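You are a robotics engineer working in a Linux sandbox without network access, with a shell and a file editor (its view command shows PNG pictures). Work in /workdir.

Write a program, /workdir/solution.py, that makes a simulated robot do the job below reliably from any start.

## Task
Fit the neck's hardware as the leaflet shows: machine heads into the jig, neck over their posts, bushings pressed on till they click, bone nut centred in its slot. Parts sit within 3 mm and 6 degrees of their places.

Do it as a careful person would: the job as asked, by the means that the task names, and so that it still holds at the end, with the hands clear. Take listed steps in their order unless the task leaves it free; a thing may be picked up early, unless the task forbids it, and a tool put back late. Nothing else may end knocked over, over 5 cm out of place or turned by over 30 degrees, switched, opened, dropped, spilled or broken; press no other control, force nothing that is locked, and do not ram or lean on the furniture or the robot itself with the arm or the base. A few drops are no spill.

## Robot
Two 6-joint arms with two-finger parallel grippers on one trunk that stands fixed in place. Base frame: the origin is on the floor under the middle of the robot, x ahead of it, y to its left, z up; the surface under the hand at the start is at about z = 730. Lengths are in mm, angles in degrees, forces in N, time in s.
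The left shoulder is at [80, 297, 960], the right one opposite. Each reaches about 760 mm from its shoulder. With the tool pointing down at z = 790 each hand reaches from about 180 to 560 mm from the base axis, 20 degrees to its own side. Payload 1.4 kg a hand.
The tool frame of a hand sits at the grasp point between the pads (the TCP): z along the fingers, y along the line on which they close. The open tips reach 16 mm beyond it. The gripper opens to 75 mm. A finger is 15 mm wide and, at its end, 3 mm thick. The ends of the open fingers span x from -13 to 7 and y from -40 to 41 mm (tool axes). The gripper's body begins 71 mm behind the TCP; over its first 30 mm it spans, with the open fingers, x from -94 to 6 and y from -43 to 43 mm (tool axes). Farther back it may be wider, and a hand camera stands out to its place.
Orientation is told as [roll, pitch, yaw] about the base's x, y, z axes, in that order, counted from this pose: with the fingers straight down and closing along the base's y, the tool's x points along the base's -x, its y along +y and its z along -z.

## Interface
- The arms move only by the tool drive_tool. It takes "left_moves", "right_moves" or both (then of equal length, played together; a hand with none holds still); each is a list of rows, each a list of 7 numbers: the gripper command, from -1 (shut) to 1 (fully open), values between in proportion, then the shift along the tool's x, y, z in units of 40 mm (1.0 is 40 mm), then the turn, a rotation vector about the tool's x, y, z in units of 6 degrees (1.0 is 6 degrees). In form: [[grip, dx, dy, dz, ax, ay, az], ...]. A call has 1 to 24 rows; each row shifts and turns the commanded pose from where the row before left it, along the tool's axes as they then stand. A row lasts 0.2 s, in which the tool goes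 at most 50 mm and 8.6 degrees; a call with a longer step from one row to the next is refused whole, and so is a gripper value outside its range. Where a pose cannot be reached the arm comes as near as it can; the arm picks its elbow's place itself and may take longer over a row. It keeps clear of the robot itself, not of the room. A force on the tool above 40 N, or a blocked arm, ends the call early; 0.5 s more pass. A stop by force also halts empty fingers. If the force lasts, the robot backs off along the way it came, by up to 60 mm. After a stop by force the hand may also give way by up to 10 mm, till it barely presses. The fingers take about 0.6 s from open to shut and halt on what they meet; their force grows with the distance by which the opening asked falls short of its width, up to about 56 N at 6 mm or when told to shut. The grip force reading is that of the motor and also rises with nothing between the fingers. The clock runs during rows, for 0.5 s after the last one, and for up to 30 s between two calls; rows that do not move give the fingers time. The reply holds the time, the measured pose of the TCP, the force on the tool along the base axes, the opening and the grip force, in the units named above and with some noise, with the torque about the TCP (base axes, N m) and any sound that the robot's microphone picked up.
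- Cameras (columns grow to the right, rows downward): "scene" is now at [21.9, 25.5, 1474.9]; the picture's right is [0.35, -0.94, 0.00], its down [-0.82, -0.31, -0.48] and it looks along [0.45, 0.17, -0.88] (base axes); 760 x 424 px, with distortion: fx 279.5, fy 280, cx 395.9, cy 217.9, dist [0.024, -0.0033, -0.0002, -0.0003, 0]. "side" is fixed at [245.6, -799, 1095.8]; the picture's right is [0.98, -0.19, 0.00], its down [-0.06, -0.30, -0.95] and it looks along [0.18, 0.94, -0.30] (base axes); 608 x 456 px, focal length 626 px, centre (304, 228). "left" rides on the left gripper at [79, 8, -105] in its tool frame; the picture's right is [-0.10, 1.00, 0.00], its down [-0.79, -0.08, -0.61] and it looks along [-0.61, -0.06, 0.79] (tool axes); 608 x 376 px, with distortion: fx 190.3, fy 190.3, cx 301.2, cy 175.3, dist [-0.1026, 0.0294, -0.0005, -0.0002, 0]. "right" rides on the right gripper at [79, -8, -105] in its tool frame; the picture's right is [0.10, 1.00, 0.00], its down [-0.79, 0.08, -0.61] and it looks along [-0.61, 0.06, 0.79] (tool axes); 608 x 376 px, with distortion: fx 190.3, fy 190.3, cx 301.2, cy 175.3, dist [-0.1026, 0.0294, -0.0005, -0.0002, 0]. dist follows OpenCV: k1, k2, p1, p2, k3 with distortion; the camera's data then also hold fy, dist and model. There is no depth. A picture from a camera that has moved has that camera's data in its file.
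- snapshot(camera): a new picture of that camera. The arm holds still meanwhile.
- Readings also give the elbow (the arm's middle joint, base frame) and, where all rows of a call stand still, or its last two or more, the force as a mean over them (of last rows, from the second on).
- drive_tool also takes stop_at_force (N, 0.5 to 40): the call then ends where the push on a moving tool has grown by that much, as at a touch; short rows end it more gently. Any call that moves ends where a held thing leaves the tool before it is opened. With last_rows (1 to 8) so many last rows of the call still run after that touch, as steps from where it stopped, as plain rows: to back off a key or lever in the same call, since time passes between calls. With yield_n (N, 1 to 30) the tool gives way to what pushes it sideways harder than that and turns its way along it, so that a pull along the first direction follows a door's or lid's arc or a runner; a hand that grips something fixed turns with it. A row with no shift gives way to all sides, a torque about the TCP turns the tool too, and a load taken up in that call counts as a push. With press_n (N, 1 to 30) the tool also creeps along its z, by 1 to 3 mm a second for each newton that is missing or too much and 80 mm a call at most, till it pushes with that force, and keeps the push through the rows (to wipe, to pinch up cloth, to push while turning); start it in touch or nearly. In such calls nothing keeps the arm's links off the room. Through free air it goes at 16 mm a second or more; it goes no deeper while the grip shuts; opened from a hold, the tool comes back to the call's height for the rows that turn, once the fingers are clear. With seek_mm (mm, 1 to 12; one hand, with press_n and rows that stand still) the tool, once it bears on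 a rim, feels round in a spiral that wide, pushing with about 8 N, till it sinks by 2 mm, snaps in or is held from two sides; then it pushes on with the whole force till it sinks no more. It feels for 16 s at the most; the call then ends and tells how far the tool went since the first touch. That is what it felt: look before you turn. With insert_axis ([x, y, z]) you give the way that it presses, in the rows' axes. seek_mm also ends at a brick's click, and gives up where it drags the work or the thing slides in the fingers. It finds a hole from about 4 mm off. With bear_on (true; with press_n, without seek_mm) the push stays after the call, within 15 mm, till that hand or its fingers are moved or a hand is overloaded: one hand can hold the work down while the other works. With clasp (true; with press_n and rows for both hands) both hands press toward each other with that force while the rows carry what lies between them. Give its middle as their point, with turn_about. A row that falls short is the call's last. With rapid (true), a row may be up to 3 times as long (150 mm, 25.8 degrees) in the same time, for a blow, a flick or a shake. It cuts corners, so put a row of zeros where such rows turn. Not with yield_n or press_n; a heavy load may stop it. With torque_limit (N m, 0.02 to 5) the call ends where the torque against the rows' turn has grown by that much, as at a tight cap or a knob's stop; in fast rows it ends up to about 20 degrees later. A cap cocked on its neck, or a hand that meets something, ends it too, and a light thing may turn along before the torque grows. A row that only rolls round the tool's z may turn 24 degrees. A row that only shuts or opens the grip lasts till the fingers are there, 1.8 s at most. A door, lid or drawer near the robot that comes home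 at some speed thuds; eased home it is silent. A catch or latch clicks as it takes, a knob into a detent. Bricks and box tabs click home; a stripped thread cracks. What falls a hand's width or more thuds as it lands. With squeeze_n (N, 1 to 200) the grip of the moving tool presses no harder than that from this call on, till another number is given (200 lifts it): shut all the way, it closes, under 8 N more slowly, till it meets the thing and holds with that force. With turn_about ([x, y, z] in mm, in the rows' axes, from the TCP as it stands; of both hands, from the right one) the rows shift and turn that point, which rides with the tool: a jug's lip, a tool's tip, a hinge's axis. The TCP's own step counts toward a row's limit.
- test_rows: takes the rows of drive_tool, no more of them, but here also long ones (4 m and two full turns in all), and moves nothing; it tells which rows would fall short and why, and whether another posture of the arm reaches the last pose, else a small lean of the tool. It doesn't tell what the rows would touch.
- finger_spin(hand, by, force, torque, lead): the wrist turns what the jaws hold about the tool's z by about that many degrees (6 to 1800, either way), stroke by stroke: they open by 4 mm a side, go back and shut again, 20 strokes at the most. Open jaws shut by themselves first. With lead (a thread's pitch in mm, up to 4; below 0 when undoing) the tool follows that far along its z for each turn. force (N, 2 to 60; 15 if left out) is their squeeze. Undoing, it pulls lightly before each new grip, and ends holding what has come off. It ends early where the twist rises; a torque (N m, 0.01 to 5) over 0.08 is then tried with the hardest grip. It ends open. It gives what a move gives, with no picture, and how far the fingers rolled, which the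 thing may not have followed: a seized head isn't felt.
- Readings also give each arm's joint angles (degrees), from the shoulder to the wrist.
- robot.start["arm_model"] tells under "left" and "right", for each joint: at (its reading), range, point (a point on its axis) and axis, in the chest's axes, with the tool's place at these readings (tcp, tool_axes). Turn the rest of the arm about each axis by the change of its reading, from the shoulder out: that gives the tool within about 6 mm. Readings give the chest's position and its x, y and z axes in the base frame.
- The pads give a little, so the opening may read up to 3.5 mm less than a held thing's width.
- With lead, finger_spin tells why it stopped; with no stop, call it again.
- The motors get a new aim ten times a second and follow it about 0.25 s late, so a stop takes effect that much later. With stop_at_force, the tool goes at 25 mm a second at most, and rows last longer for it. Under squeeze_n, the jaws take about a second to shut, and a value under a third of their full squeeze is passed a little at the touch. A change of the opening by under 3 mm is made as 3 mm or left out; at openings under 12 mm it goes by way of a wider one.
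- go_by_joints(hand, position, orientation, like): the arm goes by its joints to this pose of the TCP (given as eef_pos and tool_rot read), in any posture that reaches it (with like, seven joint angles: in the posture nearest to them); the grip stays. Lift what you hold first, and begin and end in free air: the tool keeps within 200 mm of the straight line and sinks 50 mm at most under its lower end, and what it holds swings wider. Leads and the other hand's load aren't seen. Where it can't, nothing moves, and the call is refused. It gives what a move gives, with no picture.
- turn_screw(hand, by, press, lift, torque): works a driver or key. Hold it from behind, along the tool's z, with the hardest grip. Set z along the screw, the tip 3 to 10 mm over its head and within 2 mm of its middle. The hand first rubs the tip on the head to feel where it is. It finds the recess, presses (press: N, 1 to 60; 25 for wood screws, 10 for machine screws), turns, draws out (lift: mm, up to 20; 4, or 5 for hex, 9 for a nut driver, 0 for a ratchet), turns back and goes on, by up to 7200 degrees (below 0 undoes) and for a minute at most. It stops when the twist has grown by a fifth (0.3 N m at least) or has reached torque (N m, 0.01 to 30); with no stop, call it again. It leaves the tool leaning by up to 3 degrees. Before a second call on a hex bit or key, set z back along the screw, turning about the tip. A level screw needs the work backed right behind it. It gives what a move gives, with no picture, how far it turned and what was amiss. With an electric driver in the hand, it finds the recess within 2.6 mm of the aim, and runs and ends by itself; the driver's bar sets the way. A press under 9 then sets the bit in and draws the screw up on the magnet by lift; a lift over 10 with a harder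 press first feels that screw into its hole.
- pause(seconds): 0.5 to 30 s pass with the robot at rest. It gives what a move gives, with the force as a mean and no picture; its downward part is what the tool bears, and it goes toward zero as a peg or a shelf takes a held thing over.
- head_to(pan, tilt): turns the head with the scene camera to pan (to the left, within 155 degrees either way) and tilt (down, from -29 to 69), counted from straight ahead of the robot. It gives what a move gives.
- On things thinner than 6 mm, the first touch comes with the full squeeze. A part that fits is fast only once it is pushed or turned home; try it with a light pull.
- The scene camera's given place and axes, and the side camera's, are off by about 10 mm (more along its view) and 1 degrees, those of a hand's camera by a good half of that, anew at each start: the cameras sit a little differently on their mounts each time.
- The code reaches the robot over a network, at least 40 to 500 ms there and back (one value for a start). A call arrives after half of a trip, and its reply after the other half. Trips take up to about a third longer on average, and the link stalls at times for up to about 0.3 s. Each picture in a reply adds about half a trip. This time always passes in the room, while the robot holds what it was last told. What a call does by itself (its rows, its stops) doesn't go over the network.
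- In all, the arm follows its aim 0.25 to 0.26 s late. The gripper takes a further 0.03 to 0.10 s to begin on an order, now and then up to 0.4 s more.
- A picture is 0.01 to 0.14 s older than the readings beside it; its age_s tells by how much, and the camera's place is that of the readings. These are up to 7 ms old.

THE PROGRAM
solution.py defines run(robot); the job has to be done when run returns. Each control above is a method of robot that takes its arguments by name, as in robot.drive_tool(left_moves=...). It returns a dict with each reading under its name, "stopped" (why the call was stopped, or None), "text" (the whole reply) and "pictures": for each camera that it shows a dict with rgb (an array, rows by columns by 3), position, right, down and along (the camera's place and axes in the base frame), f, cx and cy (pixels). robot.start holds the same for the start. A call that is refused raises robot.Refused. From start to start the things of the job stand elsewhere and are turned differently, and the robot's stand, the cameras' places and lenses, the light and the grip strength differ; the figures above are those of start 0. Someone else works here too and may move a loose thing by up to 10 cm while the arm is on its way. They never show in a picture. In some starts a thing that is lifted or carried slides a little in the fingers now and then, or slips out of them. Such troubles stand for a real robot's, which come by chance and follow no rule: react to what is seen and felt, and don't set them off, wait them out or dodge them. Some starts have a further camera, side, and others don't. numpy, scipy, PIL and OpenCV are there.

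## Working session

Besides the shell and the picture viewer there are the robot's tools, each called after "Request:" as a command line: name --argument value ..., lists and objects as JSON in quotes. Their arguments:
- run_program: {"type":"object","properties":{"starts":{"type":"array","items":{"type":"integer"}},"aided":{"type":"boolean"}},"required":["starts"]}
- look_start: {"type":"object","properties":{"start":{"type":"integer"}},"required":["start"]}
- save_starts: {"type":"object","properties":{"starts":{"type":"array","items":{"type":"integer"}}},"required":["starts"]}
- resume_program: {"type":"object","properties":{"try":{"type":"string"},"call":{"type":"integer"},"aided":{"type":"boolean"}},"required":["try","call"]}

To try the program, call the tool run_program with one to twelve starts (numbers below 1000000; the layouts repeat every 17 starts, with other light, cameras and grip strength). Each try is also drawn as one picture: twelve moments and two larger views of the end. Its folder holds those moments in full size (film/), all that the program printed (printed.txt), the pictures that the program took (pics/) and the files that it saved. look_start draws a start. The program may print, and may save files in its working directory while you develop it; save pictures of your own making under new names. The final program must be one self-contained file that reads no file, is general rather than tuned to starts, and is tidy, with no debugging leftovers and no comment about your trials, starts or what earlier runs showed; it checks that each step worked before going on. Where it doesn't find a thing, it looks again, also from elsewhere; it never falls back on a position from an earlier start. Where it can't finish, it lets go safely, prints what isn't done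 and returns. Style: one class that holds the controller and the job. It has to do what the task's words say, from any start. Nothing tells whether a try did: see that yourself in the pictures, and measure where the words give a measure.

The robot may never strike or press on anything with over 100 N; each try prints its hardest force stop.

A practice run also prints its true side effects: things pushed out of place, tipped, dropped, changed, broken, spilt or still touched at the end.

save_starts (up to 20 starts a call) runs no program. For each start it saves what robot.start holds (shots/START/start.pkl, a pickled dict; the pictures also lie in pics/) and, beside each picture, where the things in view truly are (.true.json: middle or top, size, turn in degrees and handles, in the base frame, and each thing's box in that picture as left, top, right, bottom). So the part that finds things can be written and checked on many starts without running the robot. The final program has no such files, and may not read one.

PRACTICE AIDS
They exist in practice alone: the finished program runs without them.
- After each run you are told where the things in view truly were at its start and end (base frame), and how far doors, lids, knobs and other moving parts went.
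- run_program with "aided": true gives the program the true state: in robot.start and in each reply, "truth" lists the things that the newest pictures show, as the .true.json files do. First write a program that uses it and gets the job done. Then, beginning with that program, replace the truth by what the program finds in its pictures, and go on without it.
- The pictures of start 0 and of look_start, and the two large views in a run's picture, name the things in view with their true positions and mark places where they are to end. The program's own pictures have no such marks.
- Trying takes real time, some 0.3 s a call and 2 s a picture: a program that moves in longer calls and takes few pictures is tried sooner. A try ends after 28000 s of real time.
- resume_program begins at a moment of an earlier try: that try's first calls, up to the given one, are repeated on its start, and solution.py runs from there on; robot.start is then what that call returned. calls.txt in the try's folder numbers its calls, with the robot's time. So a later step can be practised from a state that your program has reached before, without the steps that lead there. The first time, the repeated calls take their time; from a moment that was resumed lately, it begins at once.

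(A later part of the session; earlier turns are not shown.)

```bash
cd /workdir && cat src/e_motion.py src/f_find.py
```

```text
    # ---- the arms: readings and kinematics

    def pose_read(self, hand):
        axes = Rotation.from_euler("xyz", self.reply[hand.name + "_tool_rot"], degrees=True).as_matrix()
        return pose(self.reply[hand.name + "_eef_pos"], axes @ attitude(0, 0))

    def joints_read(self, hand):
        """The joint readings, refined by the finer reading of the tool's place."""
        q = np.array(self.reply[hand.name + "_joint angles"])[JOINTS] * DEG
        place, jacobian = self.nominal_tool(hand, q)
        weigh = 0.035 * DEG / spread(0.1, 0.1)
        rows, error = jacobian * weigh[:, None], gap(self.pose_read(hand), place) * weigh
        return q + np.linalg.solve(rows.T @ rows + np.eye(6), rows.T @ error)

    def opening(self, hand):
        return self.reply[hand.name + "_gripper_width"]

    @staticmethod
    def nominal_tool(hand, q):
        """The tool's pose as the robot reads it at these joint angles, and its Jacobian."""
        place, ways, pivots = pose(q[..., :3] * 0), [], []
        for axis, pivot, angle in zip(hand.axes, hand.pivots, np.moveaxis(q - hand.zero, -1, 0)):
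            ways.append(place[..., :3, :3] @ axis)
            pivots.append(carry(place, pivot))
            axes = turn(angle[..., None] * axis)
            place = place @ pose(pivot - axes @ pivot, axes)
        place = place @ hand.home
        columns = np.concatenate([np.cross(ways, place[..., :3, 3] - pivots), ways], -1)
        return place, np.moveaxis(columns, 0, -1)

    def true_tool(self, hand, q):
        """The tool's pose with the arm's errors, its Jacobian, and the terms of the joints' errors."""
        levers = self.nominal_tool(hand, q)[1][..., 2, :] / 400
        terms = np.stack([np.ones_like(q), q - EASY_POSTURE, levers], -2)
        place, jacobian = self.nominal_tool(hand, q + (terms * hand.errors[12:].reshape(3, 6)).sum(-2))
        place = twist(hand.errors[6:12]) @ place
        place = pose(place[..., :3, 3] + hand.errors[:3], turn(hand.errors[3:6]) @ place[..., :3, :3])
        return place, jacobian, terms

    def solve(self, hand, goal, q=None):
        """Joint angles for poses, well inside their limits, and by how much they miss them."""
        if q is None:
            way = goal[..., :3, 3] - hand.pivots[0]
            q = np.zeros(goal.shape[:-2] + (6,)) + EASY_POSTURE
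            heading = np.arctan2(way[..., 1], way[..., 0])
            q[..., 0] = heading * hand.axes[0, 2]
            q[..., 5] = wrap(heading / DEG - yaw_of(goal) + 180) * DEG * hand.axes[0, 2]
        low, high = (hand.limits + np.array([5, -5]) * DEG).T
        low[2] = STRAIGHTEST_ELBOW
        weigh = spread(1, 200 / DEG)
        q = np.clip(q, low, high)
        for _ in range(8):
            place, jacobian, _ = self.true_tool(hand, q)
            error, rows = (gap(goal, place) * weigh)[..., None], jacobian * weigh[:, None]
            miss = np.linalg.norm(error[..., 0], axis=-1)
            if miss.max() < 0.02:
                break
            step, free = np.zeros(q.shape), np.ones(q.shape)
            for _ in range(2):
                part = rows * free[..., None, :]
                normal = part.swapaxes(-1, -2) @ part + np.eye(6) * (1 + 20 * miss[..., None, None])
                step += np.linalg.solve(normal, part.swapaxes(-1, -2) @ (error - rows @ step[..., None]))[..., 0]
                free = (q + step > low) & (q + step < high)
                step = np.clip(step, low - q, high - q)
            q = q + step / np.maximum(1, np.abs(step).max(-1, keepdims=True) / 0.7)
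        return q, miss

    def point_jacobian(self, hand, point):
        """How a point of the tool moves and turns with the joints."""
        place, jacobian, _ = self.true_tool(hand, hand.q)
        return adjoint(pose(-place[:3, :3] @ point)) @ jacobian

    def lead_terms(self, hand, q, way):
        """A joint's command has to lead it by these terms times the unknowns in hand.lead.

        They stand for each joint's offset, an offset of the aim, the load, and each joint's friction."""
        jacobian = self.nominal_tool(hand, q)[1]
        friction = FRICTION + FRICTION_BY_REACH * np.abs(jacobian[2])
        return np.c_[np.eye(6), np.linalg.inv(jacobian)[:, :3], jacobian[2] / STIFFNESS,
                     np.diag(way * friction)]

    def lead(self, hand, q, way=0.0):
        """The command that leaves the arm at q, after its joints have moved this way."""
        return q + self.lead_terms(hand, q, way) @ hand.lead

    # ---- the arms: moving

    def take(self, reply):
        """Takes in new readings. What is known of an arm's local errors fades as it moves."""
        self.reply = reply
        self.clicks += any(line.startswith("heard") and ("snap" in line or "click" in line)
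                           for line in reply["text"].splitlines())
        for hand in self.hands:
            before, hand.q = hand.q, self.joints_read(hand)
            travel = np.linalg.norm((hand.q - before) * [450, 450, 350, 240, 240, 100])
            if travel < 0.5:
                continue
            keep, local = np.exp(-(travel + 3) / 100), slice(hand.slot.start, hand.slot.start + 6)
            hand.errors[:6] *= keep
            self.cover[local] *= keep
            self.cover[:, local] *= keep
            self.cover[local, local] += np.diag(WANDER ** 2 * (1 - keep ** 2))
            hand.lead_cover += np.diag(LEAD_DRIFT ** 2 * travel / 300)

    def rows_to(self, hand, goal, aim, longest=1.0):
        """Rows of drive_tool from one commanded pose to another."""
        whole = untwist(invert(aim) @ goal)
        count = 1 + int(max(np.linalg.norm(whole[:3]) / 48, np.linalg.norm(whole[3:]) / 8.3 / DEG) / longest)
        rows = []
        for left in range(count, 0, -1):
            step = untwist(invert(aim) @ goal) / left
            aim = aim @ twist(step)
            rows.append([hand.grip] + (step / spread(40, 6)).tolist())
        return rows

    def command(self, hand, path, rapid=False):
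        """Plays joint commands, about one a row. Tells whether all of them ran."""
        rows = []
        for goal in self.nominal_tool(hand, np.clip(path, *hand.limits.T))[0]:
            rows += self.rows_to(hand, goal, hand.aim, 3 if rapid else 1)
            hand.aim = goal
        for first in range(0, len(rows), 24):
            self.take(self.robot.drive_tool(rapid=rapid, **{hand.name + "_moves": rows[first:first + 24]}))
            if self.reply["stopped"] or "out of reach" in self.reply["text"]:
                self.take_aim(hand)
                return False
        return True

    def take_aim(self, hand):
        """Sets the commanded pose to the present one, so that it is known again."""
        hand.aim = self.pose_read(hand)
        try:
            self.take(self.robot.go_by_joints(hand=hand.name, position=self.reply[hand.name + "_eef_pos"],
                                              orientation=self.reply[hand.name + "_tool_rot"]))
        except self.robot.Refused:
            hand.lead_cover[6:9, 6:9] += np.eye(3) * 3.0 ** 2

    def follow(self, hand, path, in_free_air=True):
        """Goes through joint postures and ends at rest. Learns from where the arm ends."""
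        commands, way, run, last = [], np.zeros(6), np.zeros(6), hand.q
        for q in path:
            change = np.where(np.abs(q - last) > 0.12 * DEG, q - last, 0)
            run = np.where(change * way < 0, 0, run) + np.abs(change)
            way, last = np.where(change != 0, np.sign(change), way), last + change
            commands.append(self.lead(hand, q, way))
        if not self.command(hand, commands + commands[-1:] * 3 + [self.lead(hand, path[-1])]) and in_free_air:
            raise RuntimeError("the %s arm was stopped: %s" % (hand.name, self.reply["stopped"]))
        short, terms = path[-1] - hand.q, self.lead_terms(hand, path[-1], way)
        moved = (run > 0.8 * DEG) & (np.abs(short) < 2.5 * DEG) & in_free_air
        noise = (np.eye(6) * (0.14 * DEG) ** 2 + terms[:, 6:9] @ terms[:, 6:9].T * 0.7 ** 2)[moved][:, moved]
        link = hand.lead_cover @ terms[moved].T
        gain = link @ np.linalg.inv(terms[moved] @ link + noise)
        hand.lead += gain @ short[moved]
        hand.lead_cover -= gain @ link.T

    def line(self, hand, q, goal, step):
        """Joint postures along a straight way from a posture to a pose, slower at the ends."""
        start, end = self.true_tool(hand, q)[0], self.solve(hand, goal)[0]
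        way = gap(self.true_tool(hand, end)[0], start)
        count = 2 + int(max(np.linalg.norm(way[:3]) / step, np.abs(end - q).max() / (0.25 * step * DEG)))
        share = (1 - np.cos(np.arange(1, count + 1) / count * np.pi))[:, None] / 2
        guess = q + (end - q) * share
        axes = (turn(way[3:] * share) @ start[:3, :3] if np.abs(end - q)[5] < 60 * DEG
                else self.true_tool(hand, guess)[0][:, :3, :3])
        return list(self.solve(hand, pose(start[:3, 3] + way[:3] * share, axes), guess)[0][:-1]) + [end]

    def move(self, hand, *goals, step=25.0):
        path = [hand.q]
        for goal in goals:
            path += self.line(hand, path[-1], goal, step)
        self.follow(hand, path[1:])

    def rise(self, hand, height):
        self.move(hand, flat(z=height) @ self.place(hand), step=6.0)

    def travel(self, hand, goal):
        """Goes to a pose, high enough to pass over everything on the board."""
        stops = [self.place(hand), goal]
        if np.abs(gap(*stops)[[0, 1, 5]] / [30, 30, 0.3]).max() < 1:
            return self.move(hand, goal, step=15.0)
        lacks = [self.place(self.board)[2, 3] + TRAVEL_HEIGHT - stop[2, 3] for stop in stops]
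        return self.move(hand, *[flat(z=lack) @ stop for lack, stop in zip(lacks, stops) if lack > 3], goal)

    def park(self, hand):
        goal = pose(hand.pivots[0] * [0, 1.4, 1] + [330, 0, 10], attitude(hand.pivots[0][1] / 15, 0))
        if np.linalg.norm(gap(goal, self.place(hand))[:3]) > 40:
            self.travel(hand, goal)

    def over(self, hand, goal, height):
        """The pose from which the shoulder alone lowers the hand by this much to a goal."""
        q = self.solve(hand, goal)[0]
        q[1] += height / self.true_tool(hand, q)[1][2, 1]
        return self.true_tool(hand, q)[0]

    def steer(self, hand, goal, point):
        """Turns of the shoulder and the wrist that give a point of the tool its place and yaw in a goal."""
        now, used, change = self.place(hand), [1, 3, 4, 5], np.zeros(6)
        jacobian = self.point_jacobian(hand, point)[[0, 1, 2, 5]]
        error = gap(goal @ pose(point), now @ pose(point))[[0, 1, 2, 5]]
        for _ in range(3):
            change[used] += np.linalg.solve(jacobian[:, used], error)
            error = gap(goal @ pose(point), self.true_tool(hand, hand.q + change)[0] @ pose(point))[[0, 1, 2, 5]]
        return change

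    def trim(self, hand, goal, point, tolerance):
        """Nudges the wrist till the shoulder's arc leads a point of the tool to its goal.

        Tells how far off it was at first, in mm."""
        offs = []
        for _ in range(8):
            change = self.steer(hand, goal, point) * [0, 0, 0, 1, 1, 1]
            effect = np.linalg.norm(self.point_jacobian(hand, point)[:2], axis=0)
            off = np.abs(change) * np.maximum(effect, 30)
            offs.append(np.linalg.norm(off))
            if off.max() < tolerance:
                break
            way, before = np.sign(change) * (off > 0.7 * tolerance), hand.q
            side = (way > 0).astype(int), np.arange(6)
            kick = way * (hand.kick[side] + np.minimum(np.abs(change), 2 * DEG) / KICK_YIELD)
            if not self.command(hand, self.lead(hand, hand.q) + np.outer([1, 0, 0], kick)):
                raise RuntimeError("the %s wrist was stopped" % hand.name)
            short = way * (np.clip(change, -2 * DEG, 2 * DEG) - (hand.q - before))
            share = 0.6 / (1 + np.abs(change) / (0.5 * DEG))
            hand.kick[side] = np.clip(hand.kick[side] + share * short / KICK_YIELD, 0.5 * DEG, 2.5 * DEG)
        return offs[0]

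    def lower(self, hand, goal, point, beyond=0.0, in_free_air=True):
        """Lowers a point of the tool to its height in a goal by the shoulder, then straight on down."""
        change = self.steer(hand, goal, point) * [0, 1, 0, 0, 0, 0]
        count = 2 + int(abs(change[1]) / (0.4 * DEG))
        path = [hand.q + change * share for share in np.arange(1, count + 1) / count]
        if beyond:
            path += self.line(hand, path[-1], flat(z=-beyond) @ self.true_tool(hand, path[-1])[0], 4.0)
        self.follow(hand, path, in_free_air)

    def push(self, hand, point, force):
        """Presses straight down with a point of the tool, so briefly that the arm does not count as blocked."""
        strain = -force * self.point_jacobian(hand, point)[2] / STIFFNESS
        rest = self.lead(hand, hand.q)
        strain += self.lead(hand, hand.q, np.sign(strain) * np.minimum(np.abs(strain) / DEG, 1)) - rest
        self.command(hand, rest + np.outer([0.2, 0.4, 0.6, 1, 1, 0.6, 0.3, 0, 0], strain), rapid=True)

    def set_fingers(self, hand, opening):
        hand.grip = float(np.clip(opening / 37.5 - 1, -1, 1))
        self.take(self.robot.drive_tool(**{hand.name + "_moves": [[hand.grip] + [0.0] * 6] * 3}))

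    # ---- finding things

    def find_lost(self):
        """Finds every thing whose place is not known: at first all of them, later what has moved."""
        if not (self.neck.found and self.jig.found):
            self.overview()
        small = [part for part in self.parts if part is not self.neck]
        if self.jig_rest is None:
            self.search(small)
            self.neck_rest, self.jig_rest = self.neck.local, self.jig.local
            self.stands = [(stand_shape(part.name), part.local) for part in self.parts if part.kind is not HEAD]
        for part in small:
            if not part.found:
                self.search([part], self.between(self.board, part)[0][:3, 3])

    def overview(self):
        """Finds the board, the neck and the jig with the head's camera."""
        for hand in self.hands:
            self.park(hand)
        sought = [thing for thing in (self.board, self.neck, self.jig) if not thing.found]
        for direction in (None, (15, 58), (-15, 58), (0, 45), (40, 50), (-40, 50)):
            if direction:
                self.take(self.robot.head_to(pan=direction[0], tilt=direction[1]))
            view = self.view(self.head_camera)
            self.suppose(self.head_camera, None, camera_pose(view.lens), spread((10, 10, 15), 1.0))
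            if self.find_big_things(view):
                return
            for thing in sought:
                thing.found = False
        raise RuntimeError("the board, the jig or the neck is not to be seen")

    def find_big_things(self, view):
        first = not self.board.found
        if first:
            level = flat(450, 0, TABLE_HEIGHT + BOARD_THICKNESS)
            felt = felt_in(view, invert(self.place(view.camera)) @ level)
            if felt is None:
                return False
            self.suppose(self.board, None, level @ felt, spread((5, 5, 3), (0.05, 0.05, 0.5)))
            self.board.found = True
        else:
            self.track(view, self.board)
        for thing, height, top in ((self.neck, NECK_BLOCKS, 19), (self.jig, 0, 12)):
            if thing.found:
                continue
            frame = self.between(view.camera, self.board)[0] @ flat(z=height + top)
            yaws = np.add.outer((0, 180), np.arange(-30, 31, 1.5)).ravel()
            taken = [self.between(self.board, other)[0] for other in (self.neck, self.jig) if other.found]
            places = [place for _, _, place in
                      sightings(view, frame, (340, 500), 4.0, yaws, RED, [stamp(thing.form, flat(), 4.0, 12)])
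                      if not first or all(abs(carry(invert(other) @ place, (0, 250, 0))[0]) > 50 for other in taken)]
            if not places:
                return False
            fallen = thing is self.neck and not first
            self.suppose(thing, self.board, flat(z=height) @ places[0], np.zeros(6))
            self.doubt(thing, spread((4, 6, 8 if fallen else 0.3), (2, 3, 1) if fallen else (0.03, 0.03, 1)), flat(y=250))
            thing.found = True
        self.track(view, self.neck, self.jig)
        if first:
            for thing in (self.neck, self.jig):
                self.attach(thing, None)
            self.doubt(self.board, LYING * [10, 10, 0, 0, 0, 1.5])
            for thing in (self.neck, self.jig):
                self.attach(thing, self.board)
            self.track(view, self.board)
        return (self.match(view, [self.board, self.jig, self.neck]).share > (0.75, 0.65, 0.55)).all()

    def look_down_at(self, point, hands=None, distance=120.0):
        """Brings a camera over a point of the board, as nearly straight over it as the arms allow."""
        poses = holding(carry(self.place(self.board), point), (0, 0, distance), LEVEL_GRIPS)
        hand, goal = self.easiest(hands or self.hands, poses, ((TILTS + 5) / 20) ** 2)
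        if hand is None:
            return None
        self.make_way(hand)
        hand.grip = 1.0
        self.travel(hand, goal)
        return self.look(hand)

    def search(self, parts, near=None):
        """Looks over the board from one place after another till these parts are all found."""
        stations = [(-30, y, 0) for y in (-320, -190, -60, 70)]
        stations += [(x, y, 0) for x in (-110, 70) for y in (-390, -260, -130, 0, 130, 260)]
        if near is not None:
            stations = [(*near[:2], 0)] + sorted(stations, key=lambda at: np.linalg.norm(at - near))
        for station in stations:
            sought = [part for part in parts if not part.found]
            view = self.look_down_at(station) if sought else None
            if view is not None:
                for sort in (HEAD, BUSHING, NUT):
                    self.find_parts(view, [part for part in sought if part.kind is sort], station, near is None)
        for part in parts:
            if not part.found:
                raise RuntimeError("a %s is not to be found" % part.name)

    def find_parts(self, view, parts, station, as_laid_out):
        """Finds as many of these parts of one kind as show in a picture round a point of the board."""
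        if not parts:
            return
        sort, tried, dismissed = parts[0].kind, [], []
        level = flat(*station[:2], sort.level + STAND_HEIGHT * (as_laid_out and sort is not HEAD))
        stamps = [stamp(form, flat(), 1.5, 6) for form in sort.forms]
        eye = self.between(self.board, view.camera)[0]
        yaws = np.arange(0, sort.yaw_range, 7.5) - 90 * (sort is NUT)
        for score, number, seen in sightings(view, invert(eye) @ level, (150, 150), 1.5, yaws, sort.tint, stamps):
            if not parts or len(tried) > 7 or score < sort.likeness:
                break
            points = carry(level @ seen, sort.forms[number].points)
            middle = points.mean(0)
            if (sum(np.linalg.norm(middle - at) < 12 for at in tried) > 1
                    or any(np.linalg.norm(middle - at) < 8 for at in dismissed)):
                continue
            others = [thing for thing in self.things[1:] if as_laid_out or thing.name not in ("jig", "neck")]
            hidden = cast(self.scene(view.camera)[-2:], np.zeros(3), carry(invert(eye), points))[0] < 1
            if hidden.mean() > 0.05 or heights(self.on_board(others), points)[0].max() > -20:
                dismissed.append(middle)
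                continue
            tried.append(middle)
            if self.choose(view, parts[0], self.guesses(parts[0], level @ seen, eye[:3, 3], as_laid_out)):
                parts = parts[1:]

    def on_board(self, things):
        """Things as shapes with their poses in the board's frame."""
        return [(thing.form, self.between(self.board, thing)[0]) for thing in things]

    def obstacles(self, ignored):
        return self.stands + self.on_board(thing for thing in self.things if thing is not ignored)

    def guesses(self, part, seen, eye, as_laid_out):
        """The ways in which a part may lie whose top shows at a pose: (shape, pose, sigma)."""
        sort, ray = part.kind, seen[:3, 3] - eye
        upright = seen @ flat(z=-sort.level)
        if as_laid_out and sort is not HEAD:
            return [(sort.forms[0], upright, spread((2.5, 2.5, 0.1), (0.5, 0.5, 4 * (sort is NUT))))]
        ground = heights(self.obstacles(part), carry(upright, sort.forms[0].corners))[0]
        leans, sigma = [np.zeros(3)], spread((2.5, 2.5, 0.2), (0.2, 0.2, 5 * (sort is not BUSHING)))
        if np.ptp(ground) > 2:
            offsets = carry(upright, sort.forms[0].corners) - carry(upright, sort.forms[0].corners).mean(0)
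            axis = np.cross((ground - ground.mean()) @ offsets, UP)
            leans, sigma = np.outer((0, 10, 20), axis / np.linalg.norm(axis) * DEG), spread((3, 3, 2), 5)
        found = []
        for form in sort.forms:
            for lean in leans:
                place = pose(upright[:3, 3], turn(lean) @ upright[:3, :3])
                corners = carry(place, form.corners)
                rise = (heights(self.obstacles(part), corners)[0] - corners[:, 2]).max()
                found.append((form, pose(ray * rise / ray[2]) @ place, sigma))
        return found

    def choose(self, view, part, guesses, need=0.6):
        """Takes the guess that fits a picture best as a part's place, if it fits well enough."""
        def tried(form, place, sigma):
            part.form = form
            self.suppose(part, self.board, place, np.zeros(6))
            self.doubt(part, sigma, pose(form.points.mean(0)))
            return self.match(view, [part])
        results = [tried(*guess) for guess in guesses]
        best = int(np.argmax([result.share[0] * (result.length[0] > 20) for result in results]))
        part.found = results[best].share[0] > need and results[best].length[0] > 20
        if part.found:
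            self.learn(*tried(*guesses[best]).lesson)
        return part.found
```

```bash
cd /workdir && cat src/g_plan.py src/h_job.py
```

```text
    # ---- planning

    def effort(self, hand, poses):
        """How hard each pose is for an arm; infinite out of its reach."""
        cost = np.full(poses.shape[:-2], np.inf)
        near = np.linalg.norm((poses[..., :3, 3] - hand.pivots[0])[..., :2], axis=-1) < 680
        if near.any():
            q, miss = self.solve(hand, poses[near])
            q = q / DEG
            cost[near] = np.where(miss < 0.5, (np.maximum(65 - q[:, 2], 0) / 13) ** 2 + ((q[:, 4] - 90) / 40) ** 2
                                  + (q[:, 5] / 75) ** 2 + ((q[:, 1] - 30) / 50) ** 2, np.inf)
        return cost

    def in_reach(self, hand, *goals):
        """Asks the robot whether a hand can go to these poses, each of them from above."""
        aim, rows = hand.aim, []
        for stop in (flat(z=height) @ goal for goal in goals for height in (60, 0, 60)):
            stop = self.nominal_tool(hand, self.solve(hand, stop)[0])[0]
            rows.append([hand.grip] + (untwist(invert(aim) @ stop) / spread(40, 6)).tolist())
            aim = stop
        try:
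            return "robot's body" not in self.robot.test_rows(**{hand.name + "_moves": rows})["text"]
        except self.robot.Refused:
            return True

    def easiest(self, hands, poses, awkward):
        """The hand and the one of these poses that go best together, or twice None."""
        for index in cheapest(np.array([self.effort(hand, poses) for hand in hands]) + awkward):
            if self.in_reach(hands[index[0]], poses[index[1:]]):
                return hands[index[0]], poses[index[1:]]
        return None, None

    def clashes(self, part, poses):
        """For each tool pose at a part, whether the open hand would meet another thing."""
        gripper, hit = gripper_shape(part.kind.opening, with_camera=True), np.zeros(len(poses), bool)
        for thing in self.things:
            seen = invert(poses) @ self.place(thing)
            if thing is part or not len(poses):
                continue
            points = thing.form.points[np.linalg.norm(carry(seen[0], thing.form.points), axis=1) < 170]
            if len(points) and thing is not self.board:
                hit |= (distance(gripper, carry(seen, points[::1 + len(points) // 250])) < 2.5).any(-1)
            if len(points) or thing is self.board:
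                hit |= (distance(thing.form, carry(invert(seen), gripper.corners)) < 0.5).any(-1)
        return hit

    def free_spots(self, part, keep_clear):
        """Places on the felt to put a part down at, each with the yaws at which it fits there."""
        cell, half = 3.0, np.array(BOARD_HALF) + 45
        x, y = (np.arange(-size, size, cell) for size in half)
        bare = np.abs(heights(self.obstacles(part) + keep_clear, grid_of(x, y))[0]) < 1
        room = cv2.distanceTransform(bare.astype("u1"), cv2.DIST_L2, 5) * cell
        footprints = carry(flat(yaw=YAWS), part.form.corners)[..., :2]
        for row in np.arange(-330, 331, 45.0):
            spots = grid_of(np.arange(-150, 151, 10.0), np.array([row]))[0]
            cells = ((spots[:, None, None, :2] + footprints + half) / cell + 0.5).astype(int)
            fits = room[cells[..., 1], cells[..., 0]].min(-1) > 14
            best = np.argmax(fits.sum(1) - np.abs(carry(self.place(self.board), spots)[:, 0] - 380) / 15)
            if fits[best].any():
                yield flat(*spots[best]), fits[best]

    def plan(self, part, base, seat, keep_clear=None):
        """The next carry of a part on its way to a seat on a base: hand, grip, and base and pose to end at.

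        With shapes to keep clear it only goes to a free place on the felt."""
        sort, hands = part.kind, self.hands[:1] if part is self.neck else self.hands

        def efforts(frame):
            """By the part's turn at this pose, hand, grip's yaw and grip's tilt."""
            plain = np.array([self.effort(hand, frame @ sort.grips) for hand in hands])
            return np.array([np.roll(plain, -k, 1) for k in range(len(YAWS))])

        start = efforts(self.place(part))[0] / 2 + sort.awkward / 3
        able = np.isfinite(start).any(0)
        able[able] = ~self.clashes(part, self.place(part) @ sort.grips[able])
        start[:, ~able] = np.inf
        final = efforts(self.place(base) @ seat) + sort.awkward
        final[~sort.turns] = np.inf
        targets, costs = [(base, seat)], [start + final + (np.inf if keep_clear else 0)]
        if costs[0].min() > RELAY_COST + 1 and part is not self.neck:
            for spot, fits in self.free_spots(part, keep_clear or []):
                there = efforts(self.place(self.board) @ spot) / 2 + sort.awkward / 3
                onward = np.where(fits, np.minimum((there + final.min(0)).min((1, 2, 3)), 50), np.inf)
                targets.append((self.board, spot))
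                costs.append(start + there + onward[:, None, None, None] + RELAY_COST)
        for target, k, h, *g in cheapest(np.array(costs)):
            frame, local = targets[target][0], targets[target][1] @ flat(yaw=YAWS[k])
            grip = sort.grips[tuple(g)]
            end = self.place(frame) @ local @ grip
            if not (target and self.clashes(part, end[None])[0]) and self.in_reach(hands[h], self.place(part) @ grip, end):
                return hands[h], grip, frame, local
        raise RuntimeError("no way to carry a %s" % part.name)

    # ---- carrying parts

    def other(self, hand):
        return self.hands[hand is self.hands[0]]

    def make_way(self, hand):
        if self.other(hand) is not self.watcher:
            self.park(self.other(hand))

    def see(self, hand, part, base=None):
        """Looks for a part with a hand's camera, and with the other's if that one watches."""
        view = self.look(hand)
        if self.watcher:
            self.look(self.watcher)
        if base is not None and base.name == HEAD.name:
            self.track(view, base, play=0.5)
        big = part is self.neck or part is self.jig
        return big or self.track(view, part)[0] or self.track(view, part, play=9.0)[0]

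    def expect(self, hand, part):
        if not self.see(hand, part):
            part.found = False
            raise RuntimeError("a %s is not where it was" % part.name)

    def holds(self, hand, part):
        return part.kind.width[0] < self.opening(hand) < part.kind.width[1]

    def watch_held(self, hand, part, shift, base=None):
        self.loosen(part, shift)
        if not (self.holds(hand, part) and self.see(hand, part, base)):
            raise RuntimeError("a %s is not in the fingers as it should be" % part.name)

    def reach_for(self, hand, thing, grip, pad, opening, depth):
        """Brings the open fingers round a thing, looking again on the way."""
        self.make_way(hand)
        hand.grip = opening / 37.5 - 1
        self.travel(hand, flat(z=55) @ self.place(thing) @ grip)
        self.expect(hand, thing)
        for _ in range(4):
            self.move(hand, self.over(hand, self.place(thing) @ grip, 18), step=12.0)
            self.expect(hand, thing)
            goal = self.place(thing) @ grip
            if self.solve(hand, goal)[1] > 1:
                break
            self.trim(hand, goal, pad, 0.7)
            for _ in range(2):
                self.lower(hand, goal, pad)
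                if gap(goal, self.place(hand))[2] > -depth:
                    break
            if abs(gap(goal, self.place(hand))[2]) < depth:
                return
        raise RuntimeError("the fingers do not get round a %s" % thing.name)

    def pick(self, hand, part, grip):
        sort = part.kind
        self.reach_for(hand, part, grip, sort.pad, sort.opening, sort.depth)
        self.attach(part, hand)
        part.seat = None
        self.loosen(part, 0.6)
        hand.lead[LOAD] += sort.weight
        hand.lead_cover[LOAD, LOAD] += (0.1 * sort.weight) ** 2
        self.set_fingers(hand, 0)
        if self.holds(hand, part):
            self.rise(hand, 20)
        self.watch_held(hand, part, 0.2)

    def release(self, hand, part, base):
        self.attach(part, base)
        hand.lead[LOAD] -= part.kind.weight
        self.set_fingers(hand, part.kind.opening)
        self.rise(hand, 25)

    def lay(self, hand, part, spot):
        """Puts a held part down at a place on the board."""
        def goal(height):
            return self.place(self.board) @ flat(z=height) @ spot @ invert(part.local)

        self.travel(hand, goal(25))
        self.loosen(part, 0.3)
        self.see(hand, part)
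        self.move(hand, self.over(hand, goal(0), 8), step=8.0)
        self.lower(hand, goal(-1), part.local[:3, 3], 3.0, False)
        self.release(hand, part, self.board)
        self.suppose(part, self.board, flat(*(part.local - spot)[:2, 3]) @ spot, spread(0.2, 0.1))
        self.loosen(part, 1.5)

    def put(self, hand, part, base, seat):
        """Lowers a held part into a seat, trying a little aside where it does not go in, and lets go."""
        sort = part.kind

        def goal(height, aside=(0, 0)):
            return self.place(base) @ flat(*aside, height) @ seat @ invert(part.local)

        self.travel(hand, goal(sort.entry + 25))
        self.watch_held(hand, part, 0.3, base)
        for aside in ASIDES * sort.aim:
            if self.solve(hand, goal(sort.entry))[1] > 1:
                break
            self.move(hand, self.over(hand, goal(sort.entry, aside), 7), step=6.0)
            for _ in range(3):
                self.watch_held(hand, part, 0.1, base)
                if self.trim(hand, goal(sort.entry, aside), part.local[:3, 3], sort.aim) < sort.recheck:
                    break
            self.lower(hand, goal(sort.entry - 3, aside), part.local[:3, 3], sort.entry + 1, False)
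            self.loosen(self.jig, 0.3)
            if (invert(seat) @ self.between(base, part)[0])[2, 3] < sort.home and self.holds(hand, part):
                return self.release(hand, part, base)
            self.rise(hand, 15)
            self.loosen(part, 0.5)
        raise RuntimeError("a %s does not go into its place" % part.name)

    def sits(self, part, seat):
        off = np.abs(untwist(invert(seat) @ part.local))
        return (off < spread(2.2, 1.0 if part is self.neck else 5.0)).all()

    def carry_on(self, part, base, seat, keep_clear=None):
        """One carry of a part toward a seat. Tells whether the part sits there now."""
        hand, grip, frame, local = self.plan(part, base, seat, keep_clear)
        if part is self.neck:
            self.watcher = self.other(hand)
        self.pick(hand, part, grip)
        if frame is self.board:
            self.lay(hand, part, local)
            return False
        self.put(hand, part, frame, local)
        if part.kind is not BUSHING:
            self.doubt(part, spread(0.7, 0.2 if part is self.neck else 1.5))
            self.expect(hand, part)
            if not self.sits(part, local):
                return False
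        part.seat = local
        self.suppose(part, frame, local, SEATED[part.name])
        return True

    # ---- mishaps

    def set_down(self, hand, part):
        """Gets rid of a held part: the neck goes back where it lay, another onto the free felt."""
        spots = np.array([self.neck_rest] if part is self.neck else
                         [spot @ flat(yaw=yaw) for spot, fits in self.free_spots(part, []) for yaw in YAWS[fits]])
        goals = self.place(self.board) @ spots @ invert(part.local)
        ways = np.linalg.norm(gap(goals, self.place(hand)) / spread(300, 120), axis=1)
        index = next((i for i, in cheapest(self.effort(hand, goals) + ways)
                      if not self.clashes(part, goals[i:i + 1])[0]), None)
        if index is not None:
            return self.lay(hand, part, spots[index])
        spot = pose(spots[ways.argmin(), :3, 3], self.between(self.board, part)[0][:3, :3])
        self.lay(hand, part, flat(z=spot[2, 3] - carry(spot, part.form.corners)[:, 2].min()) @ spot)
        part.found = False

    def empty_hands(self):
        self.watcher = None
        for part in self.parts:
            hand = part.parent
            if hand.errors is not None and self.opening(hand) > part.kind.width[0]:
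                self.set_down(hand, part)
            elif hand.errors is not None:
                part.found = False
                self.release(hand, part, self.board)

    def persist(self, step):
        """Repeats a step till it tells that it is done. Clears up after mishaps and finds what they lost."""
        trouble = "it does not stay in its place"
        for _ in range(TRIES):
            try:
                self.empty_hands()
                self.find_lost()
                if step():
                    return
            except RuntimeError as error:
                trouble = error
        raise RuntimeError(trouble)

    # ---- the job

    def survey(self):
        for hand in self.hands:
            self.calibrate_camera(hand, self.view(hand.camera, self.robot.start["pictures"][hand.name]))
        for hand in self.hands:
            self.take_aim(hand)
        self.persist(lambda: True)

    def draw_jig_near(self):
        """Pulls the jig by a pocket as far as its far pockets need to come into reach."""
        far = carry(self.place(self.jig), [(POST_ROW, y, 0) for y in (-POST_PITCH, 0, POST_PITCH)])
        lack = np.min([np.linalg.norm((far - hand.pivots[0])[:, :2], axis=1) for hand in self.hands], 0).max() - EASY_REACH
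        way = min(lack, MOST_PULL + (self.jig.local - self.jig_rest)[0, 3])
        if way < 12:
            return True
        swept = [(self.jig.form, self.jig.local @ flat(x=-share * way)) for share in (0.5, 1.0, 1.2)]
        for head in self.heads:
            if heights(swept, carry(self.between(self.board, head)[0], head.form.corners))[0].max() > 0:
                return self.carry_on(head, self.jig, next(seat for form, seat in HEAD_SEATS if form is head.form), swept)
        hand, goal = self.easiest(self.hands, self.place(self.jig) @ JIG_GRIPS, 0.0)
        if hand is None:
            raise RuntimeError("the jig is out of reach")
        self.reach_for(hand, self.jig, invert(self.place(self.jig)) @ goal, FINGER_CORNER, POST_PITCH, 2.0)
        self.set_fingers(hand, 0)
        start, pull = self.place(hand), 0.0
        try:
            while self.opening(hand) > 20 and pull < way + 50 and gap(start, self.place(hand))[0] < way - 4:
                pull += way - gap(start, self.place(hand))[0]
                self.follow(hand, self.line(hand, hand.q, flat(-pull, 0, -2) @ start, 6.0), False)
        finally:
            moved = gap(self.place(hand), start)
            self.jig.local = flat(*moved[:2]) @ self.jig.local @ flat(yaw=moved[0] / 530 / DEG)
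            self.doubt(self.jig, LYING * [3, 3, 0, 0, 0, 1.5])
            self.command(hand, [self.lead(hand, hand.q)] * 2)
            self.set_fingers(hand, POST_PITCH)
            self.rise(hand, 40)
        self.look(hand)
        return False

    def fit_head(self):
        """One step toward filling the jig's pockets. Tells whether all heads are seen to sit in them."""
        loose = [head for head in self.heads if head.seat is None]
        if loose:
            form, seat = next((form, seat) for form, seat in HEAD_SEATS
                              if not any(head.seat is not None and np.allclose(head.seat, seat) for head in self.heads))
            fitting = [head for head in loose if head.form is form]
            if not fitting:
                for head in loose:
                    head.found = False
                raise RuntimeError("the machine heads are not three of each hand")
            return self.carry_on(min(fitting, key=lambda head: (
                abs(self.between(self.jig, head)[0][0, 3]) > 50, abs(wrap(yaw_of(head.local) - yaw_of(seat))))), self.jig, seat)

    def fit_heads(self):
        while any(head.seat is None for head in self.heads):
            self.persist(self.fit_head)

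    def fit_neck(self):
        """Checks the heads from above with the right hand, which stays to watch the neck go over their posts."""
        view = self.look_down_at(carry(self.between(self.board, self.jig)[0], (-20, -30, 40)), self.hands[1:], 130.0)
        if view is not None and abs(self.between(self.jig, self.neck)[0][0, 3]) > 80:
            for head in self.heads:
                head.found = self.track(view, head)[0]
                if not (head.found and self.sits(head, head.seat)):
                    head.seat = None
        if any(head.seat is None for head in self.heads):
            self.fit_heads()
            return False
        return self.carry_on(self.neck, self.jig, NECK_SEAT)

    def press(self, bushing):
        """Presses a bushing's flange with the corners of both fingers, one on each side of the post."""
        def goal(axes):
            return holding(carry(self.place(bushing), (0, 0, 10)), FINGER_CORNER, axes)

        hand, first = self.easiest(self.hands, goal(LEVEL_GRIPS), np.where(TILTS > 5, (TILTS - 12) / 12, np.inf) ** 2)
        if hand is None:
            raise RuntimeError("a bushing is out of reach")
        axes, clicks = first[:3, :3], self.clicks
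        self.make_way(hand)
        hand.grip = PRESS_OPENING / 37.5 - 1
        self.travel(hand, flat(z=35) @ first)
        self.look(hand)
        for force in PRESS_FORCES:
            self.move(hand, self.over(hand, goal(axes), 16), step=12.0)
            self.look(hand)
            self.trim(hand, goal(axes), FINGER_CORNER, 0.6)
            self.lower(hand, goal(axes), FINGER_CORNER, 3.0, False)
            if gap(self.place(hand), goal(axes))[2] < 7.5:
                self.push(hand, FINGER_CORNER, force)
            self.rise(hand, 22)
            self.loosen(self.jig, 0.5)
            bushing.clicked = self.clicks > clicks
            if bushing.clicked:
                return True
        raise RuntimeError("a bushing does not click")

    def fit_bushing(self, head):
        """One step toward a pressed bushing on a head's post. Tells whether it has clicked."""
        bushing = next((part for part in self.bushings if part.parent is head and part.seat is not None), None)
        if bushing is None:
            bushing = min((part for part in self.bushings if part.seat is None),
                          key=lambda part: np.linalg.norm(self.between(head, part)[0][:3, 3]))
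            if not self.carry_on(bushing, head, BUSHING_SEAT):
                return False
        return bushing.clicked or self.press(bushing)

    def work(self):
        if self.jig_rest is None:
            self.survey()
        if all(head.seat is None for head in self.heads):
            self.persist(self.draw_jig_near)
        self.fit_heads()
        if self.neck.seat is None:
            self.persist(self.fit_neck)
            for head in self.heads:
                self.doubt(head, SEATED[HEAD.name])
        for head in sorted(self.heads, key=lambda head: -head.local[0, 3]):
            self.persist(lambda: self.fit_bushing(head))
        if self.nut.seat is None:
            self.persist(lambda: self.carry_on(self.nut, self.neck, NUT_SEAT))

    def finish(self):
        """Lets go of everything, takes the hands away, and prints what is not done."""
        for step in (self.empty_hands, self.empty_hands, *(lambda hand=hand: self.park(hand) for hand in self.hands)):
            try:
                step()
            except RuntimeError as trouble:
                print("While clearing away:", trouble)
        for part in self.parts:
            if part.seat is None or part.kind is BUSHING and not part.clicked:
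                print("Not done: a %s is not fitted." % part.name)


def run(robot):
    job = Job(robot)
    try:
        job.work()
    except RuntimeError as trouble:
        print("Giving up:", trouble)
    job.finish()
```

```bash
cd /workdir && cat dev/dbg.py dev/y2.py dev/y3.py dev/off.py mk.py rep.py; ls runs
```

```text
import pickle,time,os,traceback
np.set_printoptions(suppress=True,linewidth=220,precision=2)
LOG=open('log.txt','w')
def P(*a): print(*a,file=LOG,flush=True)
def six(v): return np.r_[v[:3],v[3:]/DEG].round(2)
def desc(t): return f"[{t[0,3]:.1f} {t[1,3]:.1f} {t[2,3]:.1f} y{yaw_of(t):.1f} l{lean_of(t):.1f}]"
def tdesc(t): return f"[{t[0,3]:.1f} {t[1,3]:.1f} {t[2,3]:.1f} y{wrap(yaw_of(t)+180):.0f} t{np.arcsin(t[2,0]*-1)/DEG:.0f}]"
CONST={k:globals()[k] for k in('HEAD','BUSHING','NUT','NECK','TREBLE','BASS')}
CONST.update(BF=BUSHING.forms[0],NF=NUT.forms[0],KF=NECK.forms[0],JF=jig_shape(),OF=board_shape())
class Pk(pickle.Pickler):
    def persistent_id(s,o):
        if isinstance(o,SimpleNamespace):
            for k,v in CONST.items():
                if v is o: return k
class Up(pickle.Unpickler):
    def persistent_load(s,k): return CONST[k]
def save(o,f): Pk(open(f,'wb')).dump(o)
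def load(f): return Up(open(f,'rb')).load()
def nm(n): return n.name[:4].replace('mach','treb' if n.form is TREBLE else 'bass')+str(n.number)
class Counted:
    def __init__(s,robot,job): s._r,s._j=robot,job;s.start=robot.start;s.Refused=robot.Refused
    def __getattr__(s,k):
        def f(**a):
            s._j.calls+=1;t=time.time();r=getattr(s._r,k)(**a);s._j.spent[k]=s._j.spent.get(k,0)+np.array([1,time.time()-t])
            if r.get('truth') and k=='snapshot': s._j.truth=r['truth']
            return r
        return f
class Dev(Job):
    def __init__(s,robot):
        s.n=0;s.truth=robot.start.get('truth');s.calls=0;s.spent={};s.setup(robot);super().__init__(s.robot);s.jig.form=CONST['JF'];s.board.form=CONST['OF']
    def setup(s,robot): s.t0=time.process_time();os.makedirs('im',exist_ok=True);s.cur=None;s.robot=Counted(robot,s)
    def snap(s): return dict({k:v for k,v in vars(s).items() if k not in('robot','cur','t0','trouble')},reply=dict(s.reply,pictures=None,truth=None))
    def flush(s):
        if s.cur is not None: cv2.imwrite(f'im/{s.cur.n:03d}.jpg',s.cur.draw[...,::-1],[1,88])
    def view(s,camera,lens=None):
        s.flush();v=super().view(camera,lens);v.n=s.n;s.n+=1;v.draw=cv2.resize(v.lens['rgb'],None,fx=2,fy=2,interpolation=cv2.INTER_CUBIC);s.cur=v
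        P(f'VIEW {v.n} {camera.name} t={s.reply["time_s"]} call={s.calls} cpu={time.process_time()-s.t0:.0f}',tdesc(s.place(camera.parent)))
        save(dict(lens=v.lens,cam=camera.number,state=s.snap()),f'im/{v.n:03d}.pkl')
        return v
    def match(s,view,nodes,*a,**k):
        r=super().match(view,nodes,*a,**k)
        if r.lesson is not None:
            s.last=r.pixels,r.hits
            P('    match',*[nm(n) for n in nodes],r.share.round(2),r.length.round(0),'surp %.1f'%r.surprise,six(r.lesson[2][:6]))
        else: P('    match',*[nm(n) for n in nodes],'unseen')
        s.lessons=getattr(view,'lessons',[])+[r];view.lessons=s.lessons
        return r
    def learn(s,*a):
        for r in getattr(s.cur,'lessons',[]):
            if r.lesson is not None and r.lesson[0] is a[0]:
                for u,h in zip(r.pixels,r.hits): cv2.circle(s.cur.draw,(int((u[0]*2+.5)*8),int((u[1]*2+.5)*8)),7,(255,0,0) if h>.5 else (0,0,255),-1,cv2.LINE_AA,3)
        s.lessons=None;super().learn(*a)
    def snap(s): return dict({k:v for k,v in vars(s).items() if k not in('robot','cur','t0','trouble','lessons','last')},reply=dict(s.reply,pictures=None,truth=None))
    def take(s,reply):
        super().take(reply)
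        x=[l for l in reply['text'].split('\n') if l and not l.startswith(('left_','right_','time_s','chest','head pan','left joints','right joints','stops so far'))]
        if x or reply['stopped']: P('   !!',reply['stopped'],x)
    def versus(s,p):
        if not s.truth: return ''
        key={'machine head':'machine','bushing':'bushing','nut':'nut','neck':'neck','jig':'jig'}[p.name]
        mid={'machine':[16,2 if p.form is TREBLE else -2,18.5],'bushing':[0,0,5],'nut':[0,0,5],'neck':[0,240.2,12.5],'jig':[0,249.2,19]}[key]
        c=carry(s.place(p),mid);b=[t for t in s.truth if 'board' in t['name']]
        if b: s.bc=b[0]['centre'][:2]
        if hasattr(s,'bc'): c=carry(flat(*s.bc,739)@invert(s.place(s.board)),c)
        T=sorted([t for t in s.truth if key in t['name']],key=lambda t:np.linalg.norm(t['centre']-c))
        return f"err {(c-T[0]['centre']).round(1)} true {T[0]['name'][:4]} {T[0]['centre']} y{T[0]['yaw']} l{T[0]['tilt']}" if T else 'not shown'
    def track(s,view,*things,**k):
        r=super().track(view,*things,**k)
        if len(things)==1 and things[0] is not s.board: P('     ',nm(things[0]),r[0],desc(s.between(s.board,things[0])[0]),s.versus(things[0]))
        elif s.neck.parent in s.hands or s.watcher: P('      neck',desc(s.between(s.jig,s.neck)[0]),s.versus(s.neck))
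        return r
    def choose(s,view,part,*a,**k):
        r=super().choose(view,part,*a,**k);P('   choose',nm(part),r,desc(part.local),s.versus(part) if r else '');return r
    def follow(s,hand,path,*a,**k):
        super().follow(hand,path,*a,**k);P('    moved',len(path),'short',((path[-1]-hand.q)/DEG).round(2),gap(s.true_tool(hand,path[-1])[0],s.place(hand))[:3].round(1),'F',s.reply[hand.name+'_contact_force'])
    def command(s,hand,path,rapid=False):
        q=hand.q;r=super().command(hand,path,rapid)
        if len(path)==3: print(*((path[0]-path[1])/DEG).round(2)[3:],*((hand.q-q)/DEG).round(2)[3:],*(q/DEG).round()[3:],hand.name,file=open('kicks.txt','a'))
        return r
    def trim(s,hand,goal,point,tol):
        c=s.calls;r=super().trim(hand,goal,point,tol);ch=s.steer(hand,goal,point)*[0,0,0,1,1,1]
        P(f'    trim {r:.1f} ->',(s.point_jacobian(hand,point)[:2]@ch).round(2),'yaw %.2f'%(ch[5]/DEG),s.calls-c,'kicks',(hand.kick[:,3:]/DEG).ravel().round(1));return r
    def plan(s,part,base,seat,*a,**k):
        t=time.process_time();r=super().plan(part,base,seat,*a,**k)
        P('PLAN',nm(part),desc(s.place(part)),r[0].name,'from',tdesc(s.place(part)@r[1]),'to',nm(r[2]),tdesc(s.place(r[2])@r[3]@r[1]),'cpu %.1f'%(time.process_time()-t));return r
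    def mark(s,tag):
        P(f'MARK {tag} call={s.calls} t={s.reply["time_s"]}');save(dict(state=s.snap()),f'im/c{s.calls}.pkl')
    def carry_on(s,part,base,seat,*a,**k):
        s.mark('carry');r=super().carry_on(part,base,seat,*a,**k);P('CARRIED',nm(part),r);return r
    def logged(s,f):
        try: return f()
        except RuntimeError as e:
            P('TROUBLE',e,'call',s.calls,'view',s.n-1);s.mark('trouble');s.troubles=getattr(s,'troubles',0)+1
            if s.troubles>=globals().get('MAXTROUBLE',99): raise KeyError('too much trouble: %s'%e)
            raise
    def persist(s,step): super().persist(lambda:s.logged(step))
    def find_lost(s): s.logged(super().find_lost)
    def empty_hands(s): s.logged(super().empty_hands)
    def draw_jig_near(s):
        s.mark('draw');r=super().draw_jig_near();P('DRAWN',r,desc(s.jig.local),s.versus(s.jig));return r
    def set_down(s,hand,part): P('SETDOWN',nm(part));super().set_down(hand,part)
    def survey(s):
        super().survey()
        for p in s.things[1:]: P('FOUND',nm(p),desc(p.local),s.versus(p))
    def search(s,parts,near=None):
        s.searches=getattr(s,'searches',0)+1
        if s.searches>globals().get('MAXSEARCH',3): raise KeyError('too many searches')
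        P('SEARCH',near);super().search(parts,near)
    def press(s,b):
        s.mark('press');r=super().press(b);P('PRESSED',nm(b),s.versus(b));return r
    def push(s,hand,point,force):
        a=s.place(hand);super().push(hand,point,force);P('   push',force,(hand.q/DEG).round(),tdesc(a),'moved',six(gap(s.place(hand)@pose(point),a@pose(point))),'clicks',s.clicks)
    def release(s,hand,part,base):
        P('   release',nm(part),'on',nm(base),desc(s.between(base,part)[0]),'w',s.opening(hand));super().release(hand,part,base)
    def set_fingers(s,hand,o):
        super().set_fingers(hand,o);P('    fingers',o,'->',s.opening(hand))
    def attach(s,node,parent):
        super().attach(node,parent)
        if parent is not None and parent.errors is not None: P('   in hand',nm(node),carry(node.local,carry(node.kind.grips[0,0],node.kind.pad))-node.kind.pad)
def run(robot):
    if 'RESUME' in globals():
        j=Dev.__new__(Dev);vars(j).update(load('/workdir/runs/'+RESUME)['state']);j.setup(robot);j.spent={}
    else: j=Dev(robot)
    try: script(j)
    except (KeyError,RuntimeError) as e: P('GAVE UP',traceback.format_exc()[-900:]);print('gave up',e)
    except Exception: P('CRASH',traceback.format_exc());print(traceback.format_exc()[-300:])
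    j.flush();j.mark('end');P('cpu',time.process_time()-j.t0,j.spent)
MAXSEARCH=5
MAXTROUBLE=5
def script(j):
    j.work();j.finish();P('FINISHED')
RESUME='022_start9/im/c216.pkl'
MAXTROUBLE=1
def script(j):
    j.troubles=0
    for b in j.bushings: j.suppose(b,j.board,flat(*b.local[:2,3],8),spread((1.5,1.5,.1),(.5,.5,0)))
    j.suppose(j.nut,j.board,flat(*j.nut.local[:2,3],8,yaw_of(j.nut.local)),spread((1.5,1.5,.1),(.5,.5,2)))
    j.work()
import sys,pickle,json,glob,os
os.makedirs('/tmp/off',exist_ok=True)
src=''.join(open(f).read() for f in sorted(glob.glob('/workdir/src/*.py')))+'\n'+open('/workdir/dev/dbg.py').read()
os.chdir('/tmp/off');exec(src)
class Fake:
    class Refused(Exception): pass
    def __init__(s,start): s.start=start
def from_start(k):
    st=pickle.load(open(f'/workdir/shots/{k}/start.pkl','rb'));j=Dev(Fake(st));j.truth=json.load(open(f'/workdir/shots/{k}/pics/000_scene.true.json'))['things'];return j
def from_view(f):
    d=load('/workdir/runs/'+f);j=Dev.__new__(Dev);vars(j).update(d['state']);j.setup(Fake({}))
    if 'lens' not in d: return j,None
    v=j.view(j.nodes[d['cam']],d['lens']);return j,v
import sys,glob
s=''.join(open(f).read() for f in sorted(glob.glob('src/*.py')))
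if len(sys.argv)>1: s+='\n\n'+open('dev/dbg.py').read()+'\n'+open(sys.argv[1]).read()
open('solution.py','w').write(s)
open('core.py','w').write(''.join(open(f).read() for f in sorted(glob.glob('src/*.py'))))
def rep(f,*pairs):
    f=f if '/' in f else 'src/'+f
    s=open('/workdir/'+f).read()
    for a,b in pairs:
        assert a in s,(f,a)
        s=s.replace(a,b)
    open('/workdir/'+f,'w').write(s)
def cut(f,a,b,new):
    f=f if '/' in f else 'src/'+f
    s=open('/workdir/'+f).read();i=s.index(a);k=s.index(b,i) if b else len(s)
    open('/workdir/'+f,'w').write(s[:i]+new+s[k:])
002_start1
003_start0
004_start0
004_start5
005_start0
006_start0
006_start1
006_start2
006_start4
006_start9
007_start0
007_start5
008_start0
009_start0
009_start5
010_start0
010_start5
011_start0
012_start0
013_start0
014_start0
015_start0
016_start8
017_start0
017_start11
017_start3
017_start8
018_start0
018_start16
018_start8
019_start5
020_start5
020_start9
021_start5
021_start9
022_start9
023_start9
024_start9
```

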